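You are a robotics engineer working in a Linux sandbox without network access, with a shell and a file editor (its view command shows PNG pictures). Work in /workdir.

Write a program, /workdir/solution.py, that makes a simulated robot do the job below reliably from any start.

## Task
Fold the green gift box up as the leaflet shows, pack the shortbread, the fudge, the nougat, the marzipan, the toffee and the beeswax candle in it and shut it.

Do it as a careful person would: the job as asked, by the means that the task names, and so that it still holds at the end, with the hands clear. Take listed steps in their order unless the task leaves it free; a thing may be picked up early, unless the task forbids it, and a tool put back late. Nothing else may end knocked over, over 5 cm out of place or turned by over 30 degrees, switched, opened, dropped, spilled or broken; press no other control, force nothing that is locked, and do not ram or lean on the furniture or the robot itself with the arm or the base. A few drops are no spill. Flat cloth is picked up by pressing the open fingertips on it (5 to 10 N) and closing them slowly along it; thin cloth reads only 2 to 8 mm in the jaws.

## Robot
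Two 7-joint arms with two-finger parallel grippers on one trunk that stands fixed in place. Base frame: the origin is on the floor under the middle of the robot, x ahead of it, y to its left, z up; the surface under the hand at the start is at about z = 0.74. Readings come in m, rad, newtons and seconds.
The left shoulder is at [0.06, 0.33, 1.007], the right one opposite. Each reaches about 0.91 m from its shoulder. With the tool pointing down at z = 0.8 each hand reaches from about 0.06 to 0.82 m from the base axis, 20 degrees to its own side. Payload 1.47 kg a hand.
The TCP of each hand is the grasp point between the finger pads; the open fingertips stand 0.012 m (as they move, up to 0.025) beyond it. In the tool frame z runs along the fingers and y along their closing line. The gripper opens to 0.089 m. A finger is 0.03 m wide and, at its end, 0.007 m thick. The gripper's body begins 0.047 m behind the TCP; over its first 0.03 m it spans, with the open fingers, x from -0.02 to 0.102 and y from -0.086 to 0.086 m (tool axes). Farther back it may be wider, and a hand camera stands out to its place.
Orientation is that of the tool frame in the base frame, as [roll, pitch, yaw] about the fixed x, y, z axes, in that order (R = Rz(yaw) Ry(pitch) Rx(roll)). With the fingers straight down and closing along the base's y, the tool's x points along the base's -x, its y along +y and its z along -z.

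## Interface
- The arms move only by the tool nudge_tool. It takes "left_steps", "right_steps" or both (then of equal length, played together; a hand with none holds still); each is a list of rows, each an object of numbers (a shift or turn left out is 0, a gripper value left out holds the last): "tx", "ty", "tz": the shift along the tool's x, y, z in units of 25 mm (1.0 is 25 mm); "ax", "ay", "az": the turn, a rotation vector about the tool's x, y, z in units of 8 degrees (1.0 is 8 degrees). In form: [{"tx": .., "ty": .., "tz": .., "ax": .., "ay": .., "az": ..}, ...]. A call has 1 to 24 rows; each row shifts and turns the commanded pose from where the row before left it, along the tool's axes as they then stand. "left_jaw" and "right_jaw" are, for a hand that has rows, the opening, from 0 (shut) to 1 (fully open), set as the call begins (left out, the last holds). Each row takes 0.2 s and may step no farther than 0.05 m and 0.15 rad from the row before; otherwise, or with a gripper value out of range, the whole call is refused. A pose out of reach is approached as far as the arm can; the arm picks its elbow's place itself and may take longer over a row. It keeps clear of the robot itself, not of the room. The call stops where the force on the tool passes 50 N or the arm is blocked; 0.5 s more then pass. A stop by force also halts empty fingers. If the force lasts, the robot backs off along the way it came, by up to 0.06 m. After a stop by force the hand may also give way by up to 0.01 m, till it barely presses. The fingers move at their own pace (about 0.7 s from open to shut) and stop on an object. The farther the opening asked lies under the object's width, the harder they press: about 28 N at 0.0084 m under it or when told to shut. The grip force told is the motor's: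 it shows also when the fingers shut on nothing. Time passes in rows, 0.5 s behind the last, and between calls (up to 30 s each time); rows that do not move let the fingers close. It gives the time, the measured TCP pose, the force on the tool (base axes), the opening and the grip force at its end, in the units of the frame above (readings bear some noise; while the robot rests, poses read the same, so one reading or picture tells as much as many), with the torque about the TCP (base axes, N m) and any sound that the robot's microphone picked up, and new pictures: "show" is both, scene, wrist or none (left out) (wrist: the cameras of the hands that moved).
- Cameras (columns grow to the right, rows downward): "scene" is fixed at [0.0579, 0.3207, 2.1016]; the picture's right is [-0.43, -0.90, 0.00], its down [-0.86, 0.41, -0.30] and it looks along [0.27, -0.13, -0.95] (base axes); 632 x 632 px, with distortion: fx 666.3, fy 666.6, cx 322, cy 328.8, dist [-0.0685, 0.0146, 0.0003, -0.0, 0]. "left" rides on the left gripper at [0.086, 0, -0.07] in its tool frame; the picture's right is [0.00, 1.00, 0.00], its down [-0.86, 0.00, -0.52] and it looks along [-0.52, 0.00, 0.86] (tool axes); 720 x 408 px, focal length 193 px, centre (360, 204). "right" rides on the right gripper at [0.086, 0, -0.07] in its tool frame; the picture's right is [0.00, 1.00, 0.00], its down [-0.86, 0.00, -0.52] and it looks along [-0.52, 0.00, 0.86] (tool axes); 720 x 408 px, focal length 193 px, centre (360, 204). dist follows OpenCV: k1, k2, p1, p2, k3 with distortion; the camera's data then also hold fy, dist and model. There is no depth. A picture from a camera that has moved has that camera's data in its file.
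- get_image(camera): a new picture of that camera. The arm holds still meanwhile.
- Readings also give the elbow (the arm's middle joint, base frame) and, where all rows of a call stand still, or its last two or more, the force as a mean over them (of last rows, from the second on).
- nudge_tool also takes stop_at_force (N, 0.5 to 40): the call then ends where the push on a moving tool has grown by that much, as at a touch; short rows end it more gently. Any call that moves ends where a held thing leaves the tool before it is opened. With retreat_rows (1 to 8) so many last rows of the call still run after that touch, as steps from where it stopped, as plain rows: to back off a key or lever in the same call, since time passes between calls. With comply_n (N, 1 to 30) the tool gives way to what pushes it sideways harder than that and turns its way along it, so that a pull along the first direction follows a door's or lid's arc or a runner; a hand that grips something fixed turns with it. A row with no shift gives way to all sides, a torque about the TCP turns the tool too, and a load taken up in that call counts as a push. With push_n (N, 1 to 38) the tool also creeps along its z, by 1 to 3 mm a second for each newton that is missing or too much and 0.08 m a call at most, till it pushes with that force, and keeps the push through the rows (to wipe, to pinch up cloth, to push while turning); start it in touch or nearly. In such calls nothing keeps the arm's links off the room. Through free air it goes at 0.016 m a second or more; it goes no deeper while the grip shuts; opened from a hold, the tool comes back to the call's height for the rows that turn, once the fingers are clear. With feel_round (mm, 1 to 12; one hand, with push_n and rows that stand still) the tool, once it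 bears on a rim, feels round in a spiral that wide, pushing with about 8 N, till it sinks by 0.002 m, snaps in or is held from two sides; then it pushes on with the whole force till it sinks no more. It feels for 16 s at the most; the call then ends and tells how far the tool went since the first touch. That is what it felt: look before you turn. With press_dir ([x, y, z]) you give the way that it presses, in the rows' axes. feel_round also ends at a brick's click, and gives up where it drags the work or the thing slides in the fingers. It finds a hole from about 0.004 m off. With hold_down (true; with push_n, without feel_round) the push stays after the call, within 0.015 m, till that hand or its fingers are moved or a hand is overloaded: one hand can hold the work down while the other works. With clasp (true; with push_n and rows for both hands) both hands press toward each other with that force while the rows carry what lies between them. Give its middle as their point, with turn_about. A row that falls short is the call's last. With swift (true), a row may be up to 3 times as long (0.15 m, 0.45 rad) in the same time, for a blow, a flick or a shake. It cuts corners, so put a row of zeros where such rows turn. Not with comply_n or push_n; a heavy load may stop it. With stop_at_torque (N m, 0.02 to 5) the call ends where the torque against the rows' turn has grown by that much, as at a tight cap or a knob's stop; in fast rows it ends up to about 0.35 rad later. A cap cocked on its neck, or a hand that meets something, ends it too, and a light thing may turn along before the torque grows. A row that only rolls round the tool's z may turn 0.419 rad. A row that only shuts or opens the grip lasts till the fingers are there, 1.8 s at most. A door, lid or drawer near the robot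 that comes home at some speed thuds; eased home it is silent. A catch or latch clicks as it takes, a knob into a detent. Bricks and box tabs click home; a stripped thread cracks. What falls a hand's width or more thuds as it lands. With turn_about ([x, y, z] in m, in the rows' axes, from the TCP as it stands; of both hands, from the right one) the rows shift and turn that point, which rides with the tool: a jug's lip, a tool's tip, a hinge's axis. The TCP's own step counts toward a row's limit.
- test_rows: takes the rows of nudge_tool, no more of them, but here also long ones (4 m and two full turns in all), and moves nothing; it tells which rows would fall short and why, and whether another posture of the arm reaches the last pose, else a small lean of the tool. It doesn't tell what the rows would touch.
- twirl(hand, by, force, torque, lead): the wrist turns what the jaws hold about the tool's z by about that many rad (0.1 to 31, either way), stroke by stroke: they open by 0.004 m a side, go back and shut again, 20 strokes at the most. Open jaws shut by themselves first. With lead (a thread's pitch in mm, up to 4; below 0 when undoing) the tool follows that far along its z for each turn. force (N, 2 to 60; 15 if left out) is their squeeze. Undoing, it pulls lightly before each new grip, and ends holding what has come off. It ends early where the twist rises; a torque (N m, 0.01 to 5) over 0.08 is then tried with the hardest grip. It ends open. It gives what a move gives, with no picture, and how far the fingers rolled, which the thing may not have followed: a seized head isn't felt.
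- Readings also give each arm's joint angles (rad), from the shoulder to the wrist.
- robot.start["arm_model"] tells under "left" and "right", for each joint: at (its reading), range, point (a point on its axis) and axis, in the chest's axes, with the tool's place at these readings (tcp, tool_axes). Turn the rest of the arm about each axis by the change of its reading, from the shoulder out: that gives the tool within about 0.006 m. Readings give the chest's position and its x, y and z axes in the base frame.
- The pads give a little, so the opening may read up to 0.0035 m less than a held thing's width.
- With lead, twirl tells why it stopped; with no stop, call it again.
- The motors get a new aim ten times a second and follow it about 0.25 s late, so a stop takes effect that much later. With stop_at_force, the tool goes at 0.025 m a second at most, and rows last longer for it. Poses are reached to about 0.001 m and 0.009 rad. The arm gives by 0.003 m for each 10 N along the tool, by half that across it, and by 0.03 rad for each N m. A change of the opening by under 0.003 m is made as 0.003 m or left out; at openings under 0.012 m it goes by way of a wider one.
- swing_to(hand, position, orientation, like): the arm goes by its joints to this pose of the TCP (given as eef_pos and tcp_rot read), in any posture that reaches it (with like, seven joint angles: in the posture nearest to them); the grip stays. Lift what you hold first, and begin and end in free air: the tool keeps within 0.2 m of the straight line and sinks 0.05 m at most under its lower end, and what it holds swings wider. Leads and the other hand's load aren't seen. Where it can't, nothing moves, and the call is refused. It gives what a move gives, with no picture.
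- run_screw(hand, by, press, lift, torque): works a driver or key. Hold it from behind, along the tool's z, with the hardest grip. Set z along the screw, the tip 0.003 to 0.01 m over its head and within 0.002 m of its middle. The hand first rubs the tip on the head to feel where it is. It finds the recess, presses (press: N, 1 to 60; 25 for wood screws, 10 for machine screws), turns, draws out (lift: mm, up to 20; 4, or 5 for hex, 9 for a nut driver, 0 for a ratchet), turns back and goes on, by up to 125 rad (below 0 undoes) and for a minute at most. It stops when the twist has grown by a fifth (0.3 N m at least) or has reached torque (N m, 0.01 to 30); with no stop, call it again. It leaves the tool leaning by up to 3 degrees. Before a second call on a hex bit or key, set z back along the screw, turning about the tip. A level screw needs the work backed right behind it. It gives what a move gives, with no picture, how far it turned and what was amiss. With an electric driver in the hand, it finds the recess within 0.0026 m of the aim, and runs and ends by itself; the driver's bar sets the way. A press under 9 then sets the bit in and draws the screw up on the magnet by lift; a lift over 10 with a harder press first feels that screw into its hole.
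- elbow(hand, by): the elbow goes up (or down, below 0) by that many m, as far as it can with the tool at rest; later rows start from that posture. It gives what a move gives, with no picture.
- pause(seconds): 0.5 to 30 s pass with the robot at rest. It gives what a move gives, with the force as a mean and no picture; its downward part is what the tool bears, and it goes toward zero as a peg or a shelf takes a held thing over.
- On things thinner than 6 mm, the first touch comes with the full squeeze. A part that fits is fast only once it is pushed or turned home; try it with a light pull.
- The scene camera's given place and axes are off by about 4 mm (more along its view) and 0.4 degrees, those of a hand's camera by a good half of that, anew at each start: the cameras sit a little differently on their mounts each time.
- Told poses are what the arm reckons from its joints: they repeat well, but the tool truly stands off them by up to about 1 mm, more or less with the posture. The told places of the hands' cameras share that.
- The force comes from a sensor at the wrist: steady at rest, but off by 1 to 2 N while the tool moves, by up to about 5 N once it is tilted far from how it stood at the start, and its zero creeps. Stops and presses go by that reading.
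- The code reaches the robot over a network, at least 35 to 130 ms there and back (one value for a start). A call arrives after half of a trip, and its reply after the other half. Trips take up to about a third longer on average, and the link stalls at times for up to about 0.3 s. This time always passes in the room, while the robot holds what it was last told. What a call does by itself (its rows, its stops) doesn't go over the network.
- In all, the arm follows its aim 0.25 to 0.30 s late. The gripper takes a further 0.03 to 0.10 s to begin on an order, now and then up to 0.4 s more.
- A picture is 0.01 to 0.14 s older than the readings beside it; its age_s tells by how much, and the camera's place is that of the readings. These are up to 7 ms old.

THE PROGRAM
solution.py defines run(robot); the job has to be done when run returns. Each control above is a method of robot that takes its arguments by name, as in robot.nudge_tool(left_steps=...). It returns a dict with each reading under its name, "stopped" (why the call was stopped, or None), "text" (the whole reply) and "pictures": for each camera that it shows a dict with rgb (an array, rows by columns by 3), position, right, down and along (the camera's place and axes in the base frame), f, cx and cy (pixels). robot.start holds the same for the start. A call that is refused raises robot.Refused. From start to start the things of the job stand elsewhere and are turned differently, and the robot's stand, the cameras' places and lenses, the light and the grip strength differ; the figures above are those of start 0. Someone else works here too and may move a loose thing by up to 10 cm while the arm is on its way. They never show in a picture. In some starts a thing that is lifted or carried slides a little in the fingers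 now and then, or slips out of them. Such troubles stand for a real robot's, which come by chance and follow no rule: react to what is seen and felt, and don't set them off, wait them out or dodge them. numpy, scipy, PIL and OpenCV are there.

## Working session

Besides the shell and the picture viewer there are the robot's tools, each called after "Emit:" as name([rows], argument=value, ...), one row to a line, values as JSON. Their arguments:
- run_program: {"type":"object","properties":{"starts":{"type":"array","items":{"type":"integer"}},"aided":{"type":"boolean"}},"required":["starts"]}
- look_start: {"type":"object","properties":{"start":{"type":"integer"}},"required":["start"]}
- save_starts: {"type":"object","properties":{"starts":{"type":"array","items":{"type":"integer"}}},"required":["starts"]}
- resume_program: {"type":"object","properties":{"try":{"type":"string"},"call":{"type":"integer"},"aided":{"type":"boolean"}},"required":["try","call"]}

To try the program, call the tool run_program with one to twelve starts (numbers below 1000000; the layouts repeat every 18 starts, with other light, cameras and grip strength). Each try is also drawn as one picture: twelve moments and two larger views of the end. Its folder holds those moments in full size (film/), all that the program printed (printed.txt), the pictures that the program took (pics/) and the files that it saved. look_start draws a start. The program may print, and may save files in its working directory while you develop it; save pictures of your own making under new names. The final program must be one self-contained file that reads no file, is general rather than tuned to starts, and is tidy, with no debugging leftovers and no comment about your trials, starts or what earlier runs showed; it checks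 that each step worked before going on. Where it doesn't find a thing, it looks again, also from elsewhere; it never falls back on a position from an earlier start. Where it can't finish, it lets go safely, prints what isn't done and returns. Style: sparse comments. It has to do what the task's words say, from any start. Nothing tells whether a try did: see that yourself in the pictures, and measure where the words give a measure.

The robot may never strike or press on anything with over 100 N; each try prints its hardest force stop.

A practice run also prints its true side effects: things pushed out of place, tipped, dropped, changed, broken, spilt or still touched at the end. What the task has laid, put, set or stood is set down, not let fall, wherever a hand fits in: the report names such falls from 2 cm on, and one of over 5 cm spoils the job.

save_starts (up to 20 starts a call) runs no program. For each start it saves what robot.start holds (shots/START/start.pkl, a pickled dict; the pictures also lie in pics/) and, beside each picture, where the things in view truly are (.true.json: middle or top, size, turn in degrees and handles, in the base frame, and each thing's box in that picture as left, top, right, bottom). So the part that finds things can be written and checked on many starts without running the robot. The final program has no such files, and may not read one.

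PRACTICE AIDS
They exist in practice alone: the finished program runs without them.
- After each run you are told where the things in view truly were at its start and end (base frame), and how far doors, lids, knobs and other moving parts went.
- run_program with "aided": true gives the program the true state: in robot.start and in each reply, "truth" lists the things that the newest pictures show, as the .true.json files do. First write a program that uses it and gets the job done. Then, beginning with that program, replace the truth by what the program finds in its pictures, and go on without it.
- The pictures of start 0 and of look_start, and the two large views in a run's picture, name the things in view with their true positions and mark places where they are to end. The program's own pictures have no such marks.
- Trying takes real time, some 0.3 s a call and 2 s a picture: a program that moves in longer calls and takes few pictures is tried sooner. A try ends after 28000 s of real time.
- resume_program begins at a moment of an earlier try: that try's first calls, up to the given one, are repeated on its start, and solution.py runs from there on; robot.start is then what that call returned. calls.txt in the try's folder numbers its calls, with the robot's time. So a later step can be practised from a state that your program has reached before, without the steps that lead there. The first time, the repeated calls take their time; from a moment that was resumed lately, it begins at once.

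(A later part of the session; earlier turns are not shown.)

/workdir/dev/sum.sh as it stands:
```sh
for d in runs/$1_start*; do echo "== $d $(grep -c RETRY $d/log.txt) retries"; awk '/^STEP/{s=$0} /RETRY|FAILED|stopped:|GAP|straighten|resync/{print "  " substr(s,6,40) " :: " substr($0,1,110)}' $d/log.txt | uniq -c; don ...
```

```bash
cd /workdir && cp -r src /tmp/src_040 && sed -i 's/|straighten|resync//' dev/sum.sh && sh dev/sum.sh 040 | cut -c1-150
```

```text
== runs/040_start0 2 retries
      1   locking the front wall () :: RETRY
      1   packing the shortbread ('shortbread',) ::    stopped: stopped in row 2 (right hand): the force on the tool changed by as much as was asked; 
      1   packing the shortbread ('shortbread',) :: RETRY
      1   shutting the lid () ::    stopped: stopped in row 15 (left hand): the held thing left the tool; the commanded pose is now the measure
== runs/040_start11 4 retries
      1   locking the front wall () ::    stopped: stopped in row 4 (right hand): the held thing left the tool; the commanded pose is now the measure
      2   folding the near wing ('near wing',) ::    stopped: stopped in row 3 (right hand): the held thing left the tool; the commanded pose is now t
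      1   packing the toffee ('toffee',) ::    stopped: stopped in row 4 (right hand): the held thing left the tool; the commanded pose is now the mea
      2   packing the toffee ('toffee',) :: RETRY
      1   packing the toffee ('toffee',) ::    stopped: stopped in row 6 (right hand): the force on the tool changed by as much as was asked; the comm
      1   packing the toffee ('toffee',) :: RETRY
      1   packing the toffee ('toffee',) ::    stopped: stopped in row 3 (right hand): the force on the tool changed by as much as was asked; the comm
      1   packing the toffee ('toffee',) :: RETRY
== runs/040_start14 1 retries
      1   locking the front wall () :: RETRY
      1   packing the shortbread ('shortbread',) ::    stopped: stopped in row 8 (right hand): the force on the tool changed by as much as was asked; 
      1   packing the fudge ('fudge',) ::    stopped: stopped in row 8 (right hand): the force on the tool changed by as much as was asked; the comman
      1   packing the marzipan ('marzipan',) ::    stopped: stopped in row 8 (right hand): the force on the tool changed by as much as was asked; the 
      1   packing the beeswax candle ('beeswax can ::    stopped: stopped in row 8 (right hand): the force on the tool changed by as much as was asked
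== runs/040_start19 1 retries
      1   locking the front wall () :: RETRY
      1   shutting the lid () ::    stopped: stopped in row 5 (left hand): the held thing left the tool; the commanded pose is now the measured
== runs/040_start21 2 retries
      1   locking the front wall () :: RETRY
      1   creasing the back wall () ::    stopped: stopped in row 5 (left hand): the force on the tool passed its limit at 68 N (the readings are fro
      1   creasing the back wall () :: RETRY
      1   creasing the back wall () :: FAILED the arms would meet
== runs/040_start25 3 retries
      1   locking the front wall () ::    stopped: stopped in row 8 (right hand): the held thing left the tool; the commanded pose is now the measure
      1   locking the front wall () ::    stopped: stopped in row 2 (right hand): the held thing left the tool; the commanded pose is now the measure
      1   packing the fudge ('fudge',) :: RETRY
      1   packing the toffee ('toffee',) :: RETRY
      1   packing the toffee ('toffee',) ::    stopped: stopped in row 7 (right hand): the force on the tool changed by as much as was asked; the comm
      1   packing the toffee ('toffee',) :: RETRY
      1   shutting the lid () ::    stopped: stopped in row 15 (left hand): the held thing left the tool; the commanded pose is now the measure
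== runs/040_start26 3 retries
      1   locking the front wall () :: RETRY
      1   locking the front wall () ::    stopped: stopped in row 2 (left hand): the force on the tool passed its limit at 50 N (the readings are fro
      1   locking the front wall () :: RETRY
      1   locking the front wall () ::    stopped: stopped in row 2 (right hand): the held thing left the tool; the commanded pose is now the measure
      1   packing the toffee ('toffee',) ::    stopped: stopped in row 8 (right hand): the force on the tool changed by as much as was asked; the comm
      1   shutting the lid () ::    stopped: stopped in row 17 (right hand): the force on the tool passed its limit at 63 N (the readings are f
      1   shutting the lid () :: RETRY
== runs/040_start30 2 retries
      1   locking the front wall () :: RETRY
      1   packing the nougat ('nougat',) ::    stopped: stopped in row 4 (right hand): the held thing left the tool; the commanded pose is now the mea
      1   packing the nougat ('nougat',) :: RETRY
== runs/040_start31 1 retries
      1   locking the front wall () :: RETRY
== runs/040_start4 4 retries
      1   creasing the inner wall ('inner wall',) ::    stopped: stopped in row 4 (left hand): the force on the tool passed its limit at 50 N (the rea
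      1   creasing the inner wall ('inner wall',) :: RETRY
      1   locking the front wall () :: RETRY
      1   packing the shortbread ('shortbread',) :: RETRY
      1   packing the shortbread ('shortbread',) ::    stopped: stopped in row 8 (right hand): the force on the tool changed by as much as was asked; 
      1   packing the fudge ('fudge',) ::    stopped: stopped in row 3 (right hand): the force on the tool changed by as much as was asked; the comman
      1   packing the fudge ('fudge',) :: RETRY
      1   packing the nougat ('nougat',) ::    stopped: stopped in row 8 (right hand): the force on the tool changed by as much as was asked; the comm
      1   packing the marzipan ('marzipan',) :: FAILED there is no free way for a hand
== runs/040_start5 3 retries
      1   folding the near side ('near side',) ::    stopped: stopped in row 9 (left hand): the force on the tool passed its limit at 50 N (the readin
      1   folding the near side ('near side',) :: RETRY
      1   locking the front wall () ::    stopped: stopped in row 5 (left hand): the force on the tool passed its limit at 50 N (the readings are fro
      1   locking the front wall () :: RETRY
      3   folding the near wing ('near wing',) ::    stopped: stopped in row 3 (right hand): the held thing left the tool; the commanded pose is now t
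      1   packing the shortbread ('shortbread',) :: RETRY
      1   shutting the lid () ::    stopped: stopped in row 15 (left hand): the held thing left the tool; the commanded pose is now the measure
== runs/040_start9 3 retries
      1   locking the front wall () :: RETRY
      1   packing the nougat ('nougat',) ::    stopped: stopped in row 8 (right hand): the force on the tool changed by as much as was asked; the comm
      1   packing the marzipan ('marzipan',) :: RETRY
      1   shutting the lid () :: RETRY
```

```bash
cd /workdir && awk '/^STEP locking/{p=1} p' runs/040_start21/log.txt | cut -c1-230
```

```text
STEP locking the front wall ()
arrange right score 1.00 cost 0.00 0.00 moves 1 hold (0, 0.05, 0.003) 90.0 [-25.   0.   0.]
#153 see () t=248.7 agree=[244.  50.] d=[ 0.4  0.1 -0. ] err [0.8 1.1 0. ] fw=47 wt=6 iw=28 ns=80 nfe=82? nbe=79 fs=77 ffe=82? fbe=84
#153 hold t=248.7 l p=[-0.9 47.7  2.4] F=[-1.5  4.4 33.5]  fbe=84 fs=77 fw=47 iw=28 nbe=79 ns=80 wt=6
#156 roll t=253.5 r p=[  0.5 -43.2  66.4] F=[ 0.5 -1.5  2. ]  fbe=84 ffe=92 fw=91 iw=64 nbe=79 nfe=91 wt=10
#158 roll t=256.0 r p=[  0.4 -41.2  46.2] F=[-2.6  6.9 18. ]  fbe=84 ffe=89 fw=89 iw=96 nbe=79 nfe=90 wt=10
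#159 w 0.03 0.0335 14.5 t=257.3 r p=[  0.3 -61.6  42.2] F=[-4.8  0.5 21.7]  
#160 w 0.021 0.0305 23.0 t=258.5 r p=[  0.8 -63.9  39.5] F=[-6.5 -1.  25.6]  
#161 w 0.013 0.028 22.9 t=259.7 r p=[  1.1 -65.   36.6] F=[-5.6  0.4 22.8]  
#163 w 0 0.026 21.7 t=261.0 r p=[  1.2 -66.2  33.6] F=[-3.8  1.4 18.9]  fbe=84 ffe=90 fw=90 iw=116 nbe=79 nfe=90 wt=21
#167 see ('front wall', 'inner wall') t=264.9 agree=[198.  64.] d=[ 0.3 -0.6  0.1] err [1.1 0.5 0.1] fw=51 wt=8 iw=61 ns=85 nfe=82? nbe=79 fs=85 ffe=82? fbe=84
RETRY
arrange right score 1.00 cost 0.00 0.00 moves 1 hold (0, 0.05, 0.003) 90.0 [-25.   0.   0.]
#170 see () t=269.6 agree=[173.  65.] d=[-0.2  0.1 -0.1] err [1.  0.6 0. ] fw=51 wt=8 iw=61 ns=85 nfe=83? nbe=79(-3) fs=85 ffe=84? fbe=84
#170 hold t=269.6 l p=[-1.  47.6  2.5] F=[-1.2  3.7 32.9]  fbe=84 fs=85 fw=51 iw=61 nbe=79 ns=85 wt=8
#173 roll t=275.6 r p=[  0.  -43.   65.8] F=[-0.3 -2.6  1.6]  fbe=84 ffe=89 fw=89 iw=69 nbe=79 nfe=89 wt=9
#175 roll t=277.4 r p=[ -0.2 -48.1  34.1] F=[-0.6  5.7  3.3]  fbe=84 ffe=89 fw=88 iw=114 nbe=79 nfe=89 wt=15
#176 w 0.03 0.03 1.0 t=278.8 r p=[ -0.2 -68.3  27.9] F=[-0.6  1.6  3.3]  
#177 w 0.021 0.0225 5.0 t=280.0 r p=[ -0.3 -67.4  26.8] F=[-1.5  3.5  5.4]  
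#178 w 0.013 0.0173 13.6 t=281.8 r p=[ -0.2 -69.9  25.5] F=[-2.5  2.3  7. ]  
#180 w 0 0.0105 19.2 t=283.5 r p=[ -0.1 -73.2  22.6] F=[-2.3 -0.3  4.8]  fbe=84 ffe=90 fw=91 iw=123 nbe=79 nfe=90 wt=53
#181 w 0.02 0.0208 0.9 t=284.8 r p=[  0.  -68.7  23.3] F=[-0.5  1.3  1.7]  
#182 w 0.02 0.0208 1.9 t=287.1 r p=[-50.1 -68.3  12.7] F=[1.6 1.8 1.3]  
#184 w 0 0.0092 28.1 t=288.3 r p=[-50.7 -74.1  11.2] F=[ 0.1 -1.6  2.1]  fbe=84 fw=91 iw=122 nbe=79 nfe=90 ns=88 wt=57
#185 w 0.0125 0.014 3.4 t=289.8 r p=[-50.8 -71.9  11.8] F=[-1.9  1.9  0.3]  
#188 see () t=291.2 agree=[150.   9.] d=[-0.6 -0.8  0.2] err [0.3 0.8 0.2] fw=90 wt=51(+4) iw=122 ns=88 nfe=90 nbe=79 fs=88? ffe=90? fbe=84
arrange left score 1.00 cost 0.07 0 moves 1 -50.0
#191 press 0.003 t=298.6 l p=[ 81.2 -72.   51.7] F=[-3.1  1.3 10.1]  
#192 press 0.008 t=299.7 l p=[ 81.2 -71.9  50.9] F=[-4.8 -0.1 17.3]  
#193 press 0.012 t=300.7 l p=[ 81.5 -71.4  49.8] F=[-7.5  0.  23.3]  
#194 press 0.015 t=301.7 l p=[ 81.4 -71.4  49.7] F=[-8.4 -1.2 28.6]  
#195 press 0.018 t=302.9 l p=[ 81.6 -71.5  49.5] F=[-9.4 -1.1 34.4]  
#196 w 0.016 0.0155 0.1 t=304.1 r p=[-50.3 -71.7  12.3] F=[-0.3 -0.1 -0.2]  
#198 w 0 0.0092 27.2 t=305.4 r p=[-50.5 -72.6  12.1] F=[-0.3  0.1  1.8]  fbe=84 ffe=90 fs=88 fw=90 iw=108 nfe=90 ns=88 wt=72
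#198 L t=305.4 l p=[ 81.8 -71.1  49.1] F=[-8.6 -1.1 33.6]  fbe=84 ffe=90 fs=88 fw=90 iw=108 nfe=90 ns=88 wt=72
   | heard: click, click
#199 w 0.016 0.016 0.1 t=306.7 r p=[-50.4 -71.5  12.3] F=[-0.3  0.  -0.1]  
#201 w 0 0.0092 28.3 t=307.9 r p=[-50.7 -72.8  12.2] F=[0.2 1.5 0.6]  fbe=84 ffe=90 fs=89 fw=90 iw=99 nfe=90 ns=89 wt=81
#201 L t=307.9 l p=[ 82.2 -71.   48. ] F=[-7.4 -1.2 31.7]  fbe=84 ffe=90 fs=89 fw=90 iw=99 nfe=90 ns=89 wt=81
#202 w 0.016 0.0165 0.0 t=309.2 r p=[-50.6 -71.3  12.3] F=[-0.5  0.1 -0.1]  
#204 w 0 0.0092 27.8 t=310.4 r p=[-50.6 -72.7  11.8] F=[-0.3  1.3  2.5]  fbe=84 ffe=90 fs=89 fw=90 iw=98 nfe=90 ns=89 wt=82
#204 L t=310.4 l p=[ 82.5 -71.2  47.9] F=[-6.7 -1.8 30.9]  fbe=84 ffe=90 fs=89 fw=90 iw=98 nfe=90 ns=89 wt=82
#205 w 0.016 0.0165 0.0 t=311.9 r p=[-50.2 -72.4  12.1] F=[-0.2  0.2  0. ]  
#210 see ('front wall', 'inner wall') t=316.2 agree=[281.  19.] d=[ 0.   2.3 -0.2] err [-0.6  1.1 -0. ] fw=89 wt=82(+4) iw=97 ns=89 nfe=90 nbe=77? fs=89 ffe=90 fbe=84
STEP creasing the back wall ()
berth [0.401 0.172 6.971] [ 0.04 -0.09  0.  ]
straighten right [ 1.44  0.22 -0.45  2.16 -0.11  0.65  0.97]
arrange right score 1.00 cost 0.00 0 moves 2 0.0
#215 see () t=325.6 agree=[213.  21.] d=[ 0.1 -2.  -0.2] err [-0.5 -0.9 -0.2] fw=89 wt=82(+3) iw=97 ns=89 nfe=90 nbe=77? fs=89 ffe=90 fbe=84(-3)
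#217 pinch t=328.7 r p=[  0.2 -73.9  27.5] F=[0.  0.3 0.1]  
#222 see () t=334.2 agree=[231.  12.] d=[-0.1 -0.6 -0.2] err [ 0.3 -0.5 -0.4] fw=90 wt=80(+5) iw=98(-4) ns=89 nfe=90 nbe=75? fs=89 ffe=90 fbe=84(-3)
straighten left [-0.1  -0.38 -0.44  2.43 -0.18  1.07  0.79]
arrange right score 0.62 cost 0.00 0.16 moves 2 hold (0, 0.112, 0.003) 120.0 [-33.   0.   0.]
#227 see () t=343.0 agree=[208.  26.] d=[-0.3  1.   0.2] err [ 0.   0.5 -0.2] fw=90(-5) wt=80(+5) iw=98(-4) ns=91? nfe=90 nbe=79 fs=88? ffe=90 fbe=84
#229 hold t=346.2 l p=[  0.2 111.9   0.7] F=[ 1.1 -0.7 28.2]  
#230 hold t=347.0 l p=[  0.2 111.9   0.7] F=[ 0.9 -0.8 33.2]  
#232 see () t=347.0 agree=[178.  19.] d=[-0.1  0.   0.1] err [-0.1  0.5 -0.1] fw=90(-6) wt=80 iw=98(-4) ns=90? nfe=90 nbe=79 fs=89? ffe=90? fbe=84
#235 tip 15 t=351.3 r p=[  0.2 -64.4  72.8] F=[-0.2 -4.1  1. ]  
   stopped: stopped in row 5 (left hand): the force on the tool passed its limit at 68 N (the readings are from after the stop); the commanded pose is now the mea
#240 see ('base', 'back wall') t=357.2 agree=[234.  78.] d=[ 0.9 -3.   0.1] err [-0.1 -2.5 -0. ] base=0 fw=52 wt=45(+38) iw=69(+25) bw=7 ns=91(-3)? nfe=84(+5) nbe=79(-6) fs=89? ffe=90? fbe=83(-7)
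RETRY
arrange right score 0.62 cost 0.00 0.16 moves 2 hold (0, 0.112, 0.003) 120.0 [-33.   0.   0.]
#244 see () t=363.1 agree=[194.  32.] d=[-0.4  2.2  0. ] err [-0.5 -0.3  0. ] base=0 fw=52 wt=45(+39) iw=69(+25) bw=7 ns=88? nfe=84(+5) nbe=79 fs=88? ffe=86(+4) fbe=83(-3)
#246 hold t=366.2 l p=[  0.2 113.    1. ] F=[ 1.4 -0.5 25.3]  
#247 hold t=367.0 l p=[  0.2 113.1   0.9] F=[ 2.5 -1.2 34.1]  
#249 see () t=367.0 agree=[143.  24.] d=[-0.2 -1.3 -0.1] err [-0.7 -2.  -0.1] base=7 fw=52 wt=45(+39) iw=69(+25) bw=0 ns=88? nfe=84(+5) nbe=79 fs=89? ffe=90? fbe=83(-3)
#252 tip 15 t=371.3 r p=[  0.1 -66.7  73.4] F=[  9.3  17.8 -23.8]  
#253 tip 40 t=373.0 r p=[  0.5  -8.1 119.2] F=[  9.2  18.  -24.1]  
#254 tip 65 t=374.6 r p=[  0.1  64.7 134.4] F=[  9.5  18.  -24. ]  
FAILED the arms would meet
```

```bash
cd /workdir && for s in 4 5 26; do echo == $s; grep -B6 -A1 'passed its limit' runs/040_start$s/log.txt | cut -c1-200; done; grep -A22 'STEP shutting' runs/040_start9/log.txt | cut -c1-220;  for f in runs/0{39,40}_start*/log.txt; do grep -B1 -m1 -e 'STEP creasing the back' $f | grep -o ' wt=[0-9]*' | tr '\n' ' '; done
```

```text
== 4
arrange right score 1.00 cost 0.20 0.15 moves 2 hold (0, 0.05, 0.003) 90.0 [-25.   0.   0.]
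#124 see () t=223.0 agree=[208.  25.] d=[ 0.4 -0.7  0.2] err [ 0.7 -0.3  0.4] ns=80? nfe=81 nbe=82 fs=81? ffe=81 fbe=84
#126 hold t=226.1 l p=[ 1.2 49.9  2.2] F=[-0.3 -0.4 32.6]  
#128 see () t=226.1 agree=[135.  24.] d=[ 0.2 -0.2  0. ] err [ 1.  -0.5  0.4] ns=79 nfe=84? nbe=82 fs=80 ffe=81? fbe=84
#130 in t=229.3 r p=[   0.  -176.5    0.7] F=[-0.3 -2.8  3.8]  
#131 in t=230.5 r p=[   0.5 -175.     0.4] F=[ -3.3 -13.2   6. ]  
   stopped: stopped in row 4 (left hand): the force on the tool passed its limit at 50 N (the readings are from after the stop); the commanded pose is now the mea
#136 see ('inner wall',) t=237.2 agree=[250.  39.] d=[0.2 4.5 0.2] err [ 0.2 -0.   0.6] iw=0 ns=79? nfe=81 nbe=82 fs=80? ffe=81 fbe=84
== 5
#21 see () t=39.6 agree=[183.  31.] d=[0.1 0.1 0.1] err [ 2.1 -0.1 -0.3] 
#23 in t=42.6 r p=[-145.2   -4.6    0.1] F=[-2.9 -0.5  0.5]  
#24 in t=44.3 r p=[-143.5   -4.8   -0.2] F=[-14.1  -2.5   3.6]  
#25 a42 t=46.0 r p=[-132.7   -4.3   25.9] F=[-14.8  -2.4   4.7]  
#26 a72 t=47.2 r p=[-108.4   -4.2   45.4] F=[-7.9 -0.7 12.4]  
#29 over t=54.0 r p=[-79.9  -4.2  24.8] F=[-3.9 -0.1  1.4]  
   stopped: stopped in row 9 (left hand): the force on the tool passed its limit at 50 N (the readings are from after the stop); the commanded pose is now the mea
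#34 see ('near side', 'near front ear', 'near back ear') t=61.4 agree=[259.  17.] d=[6.5 3.8 0.4] err [ 1.5 -0.2  0.1] ns=75 nfe=-5 nbe=-5(+6)
--
#173 roll t=255.2 r p=[  0.5 -44.1  46.7] F=[-2.5  3.8 16.3]  fbe=83 ffe=89 fw=89 iw=96 nbe=82 nfe=90 wt=12
#174 w 0.03 0.0323 9.9 t=257.2 r p=[  0.4 -61.5  40.4] F=[-4.9  3.  16.3]  
#175 w 0.021 0.0258 15.2 t=259.1 r p=[  0.7 -65.   38.5] F=[-6.7  0.4 19.4]  
#176 w 0.013 0.0224 23.2 t=261.0 r p=[  1.2 -66.5  36.4] F=[-4.   2.5 17.3]  
#178 w 0 0.0209 23.2 t=262.2 r p=[  1.1 -67.3  34.4] F=[-3.6  2.5 16.5]  fbe=83 ffe=90 fw=90 iw=121 nbe=82 nfe=90 wt=23
#179 w 0.02 0.0232 10.8 t=264.0 r p=[  0.4 -65.9  25.9] F=[-0.8  2.3  4.6]  
   stopped: stopped in row 5 (left hand): the force on the tool passed its limit at 50 N (the readings are from after the stop); the commanded pose is now the mea
#184 see ('front wall', 'inner wall') t=270.6 agree=[295.  28.] d=[ 0.6 -2.4 -0.6] err [ 1.5  0.2 -0.2] fw=51 wt=11 iw=71 ns=80(+8)? nfe=85 nbe=82 fs=78(+8)? ffe=84 fbe=83
== 26
RETRY
arrange right score 1.00 cost 0.00 0.00 moves 1 hold (0, 0.05, 0.003) 90.0 [-25.   0.   0.]
#154 see () t=260.2 agree=[168.  33.] d=[-0.2  0.3  0.1] err [-0.2  0.2  0.2] fw=51 wt=8 iw=62 ns=85 nfe=85? nbe=84 fs=85 ffe=86? fbe=84
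#154 hold t=260.2 l p=[ 0.  47.4  2.7] F=[-0.3  2.8 32.1]  fbe=84 fs=85 fw=51 iw=62 nbe=84 ns=85 wt=8
#157 roll t=265.1 r p=[ -0.1 -42.7  66.4] F=[-0.5 -1.7  1.7]  fbe=84 ffe=89 fw=87 iw=69 nbe=84 nfe=89 wt=9
#159 roll t=267.0 r p=[  0.  -47.7  33.9] F=[0.2 6.7 3.6]  fbe=84 ffe=89 fw=87 iw=114 nbe=84 nfe=89 wt=15
   stopped: stopped in row 2 (left hand): the force on the tool passed its limit at 50 N (the readings are from after the stop); the commanded pose is now the mea
#164 see ('front wall', 'inner wall') t=273.2 agree=[313.  41.] d=[ 0.6 -2.5  0.1] err [ 0.4 -0.4 -0.6] fw=51 wt=8 iw=64 ns=85(+3)? nfe=85 nbe=84 fs=86? ffe=85 fbe=84
--
#468 see () t=742.5 agree=[128.   9.] d=[ 0.5 -0.6  0.1] err [-0.5 -1.3  0.2] base=0 fw=89 wt=85 iw=94 bw=40? tuck=54(-18) ns=89(+4) nfe=90 nbe=83? nwg=99? fs=89 ffe=90 fbe=84? fwg=96?
#472 pushed t=751.6 l p=[-0.  43.7 66.2] F=[0.4 0.6 1.2]  bw=90 ffe=90 fw=89 iw=94 lid=55 nfe=90 tuck=54 wt=85
#474 cradle t=753.1 l p=[ 0.6 36.8 52.7] F=[0.6 0.3 1.5]  bw=90 ffe=90 fw=89 iw=94 lid=65 nfe=90 tuck=54 wt=85
#476 outside t=755.9 r p=[   1.1 -120.9   82.9] F=[-1.1 -0.2  0. ]  bw=90 fbe=90 fw=89 iw=94 lid=66 nbe=90 tuck=54 wt=85
#478 tucked t=759.2 r p=[  0.8 -79.2  53.5] F=[-0.2 -3.1  0.2]  bw=88 ffe=90 fw=89 iw=94 lid=67 nfe=90 tuck=92 wt=85
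#480 down t=760.9 l p=[ 0.8 37.4 37.3] F=[-0.4  2.3  4. ]  bw=87 fbe=89 fw=89 iw=94 lid=80 nbe=89 tuck=94 wt=85
   stopped: stopped in row 17 (right hand): the force on the tool passed its limit at 63 N (the readings are from after the stop); the commanded pose is now the m
#485 see ('back wall', 'lid', 'tuck') t=770.3 agree=[162.  45.] d=[ 0.9  1.2 -0.2] err [-0.6  0.9 -0.1] base=0 fw=90 wt=86 iw=94 bw=87(-15) lid=92(-92) tuck=86(-50) ns=93(-4)? nfe=90? nbe=89(-10) nwg=
STEP shutting the lid ()
arrange left score 1.00 cost 0.00 0.15 moves 2 hold (0, -0.0991, 0.039) -90.0 [30. -0.  0.]
#482 see () t=786.9 agree=[148.  25.] d=[ 0.  -2.5 -0.5] err [ 0.6 -2.8  0.2] base=0 fw=89(-3) wt=87 iw=92 bw=38? tuck=54(-17) ns=89(+4) nfe=90 nbe=83? nwg=98? fs=89 ffe=90 fbe=82? fwg=98?
#484 hold t=789.9 r p=[  -1.8 -101.    33.4] F=[0.1 0.1 3.7]  
#485 hold t=791.2 r p=[  -5.9 -101.9   25.6] F=[-0.3 -0.3  0.1]  
#486 hold t=792.2 r p=[  -9.1 -103.1   17.6] F=[-0.4  0.2 -0.1]  
#491 see ('back wall', 'lid', 'tuck') t=797.6 agree=[185.  31.] d=[-0.4  4.8  0.2] err [0.1 1.  0.4] base=1 fw=89(-7) wt=87 iw=92 bw=38? lid=0? tuck=54(-7) ns=89 nfe=90 nbe=82? nwg=97? fs=89 ffe=90 fbe=82? fwg=99?
RETRY
arrange left score 1.00 cost 0.00 0.15 moves 2 hold (0, -0.0991, 0.039) -90.0 [30. -0.  0.]
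#495 see () t=802.5 agree=[143.  27.] d=[ 0.2 -2.8 -0.1] err [ 0.3 -1.9  0.3] base=-1 fw=89(-5) wt=87 iw=92 bw=37(+3)? lid=0(-4)? tuck=54(-10) ns=89 nfe=90 nbe=82? nwg=96? fs=89 ffe=90 fbe=83? fwg=97?
#497 hold t=805.7 r p=[  -1.4 -100.1   34.8] F=[ 0.6 -0.2  5.7]  
#498 hold t=806.5 r p=[  -1.4 -100.3   34.6] F=[1.6 0.5 9. ]  
#500 see () t=806.5 agree=[122.  28.] d=[-0.1  0.4 -0.1] err [ 0.2 -1.5  0.2] base=0 fw=89(-4) wt=87 iw=92 bw=40? lid=-4? tuck=54(-10) ns=89(+5) nfe=90 nbe=82? nwg=97? fs=89 ffe=90 fbe=83? fwg=98?
#504 pushed t=816.9 l p=[ 0.1 43.9 67.4] F=[-1.   1.1  1.3]  bw=90 ffe=90 fw=89 iw=92 lid=54 nfe=90 tuck=54 wt=87
#506 cradle t=818.5 l p=[ 0.8 36.3 54.4] F=[0.1 0.3 1.3]  bw=90 ffe=90 fw=89 iw=92 lid=64 nfe=90 tuck=54 wt=87
#508 outside t=822.2 r p=[   0.  -119.9   82.8] F=[-0.6 -0.1 -0.4]  bw=90 fbe=90 fw=89 iw=92 lid=65 nbe=90 tuck=54 wt=87
#510 tucked t=825.6 r p=[ -0.5 -78.3  51.8] F=[-0.6 -3.1 -0.7]  bw=88 ffe=90 fw=89 iw=92 lid=65 nfe=90 tuck=92 wt=87
#512 down t=827.4 l p=[ 1.3 37.8 38.7] F=[-1.   2.6  3.3]  bw=86 fbe=89 fw=89 iw=92 lid=79 nbe=89 tuck=96 wt=87
#514 home t=831.7 r p=[  0.  -59.5  51.8] F=[-5.3 -2.8 10.5]  bw=87 fbe=89 fw=90 iw=92 lid=92 nbe=89 tuck=88 wt=87
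#519 see ('back wall', 'lid', 'tuck') t=839.0 agree=[200.  12.] d=[0.3 2.1 0.4] err [-0.5  1.6  0.6] base=0 fw=89(-4) wt=87 iw=92 bw=87 lid=92 tuck=87 ns=94(-4)? nfe=90? nbe=89 nwg=97? fs=92? ffe=90? fbe=89 fwg=97?
arrange left score 1.00 cost 0.00 0 moves 1 62.0
arrange right score 1.00 cost 0.00 0 moves 1 -48.0
DONE
 wt=88  wt=79  wt=81  wt=86  wt=80  wt=90  wt=80  wt=83  wt=81  wt=83  wt=81  wt=83  wt=84  wt=82  wt=82  wt=84  wt=83  wt=83  wt=82  wt=89  wt=82  wt=82 
```

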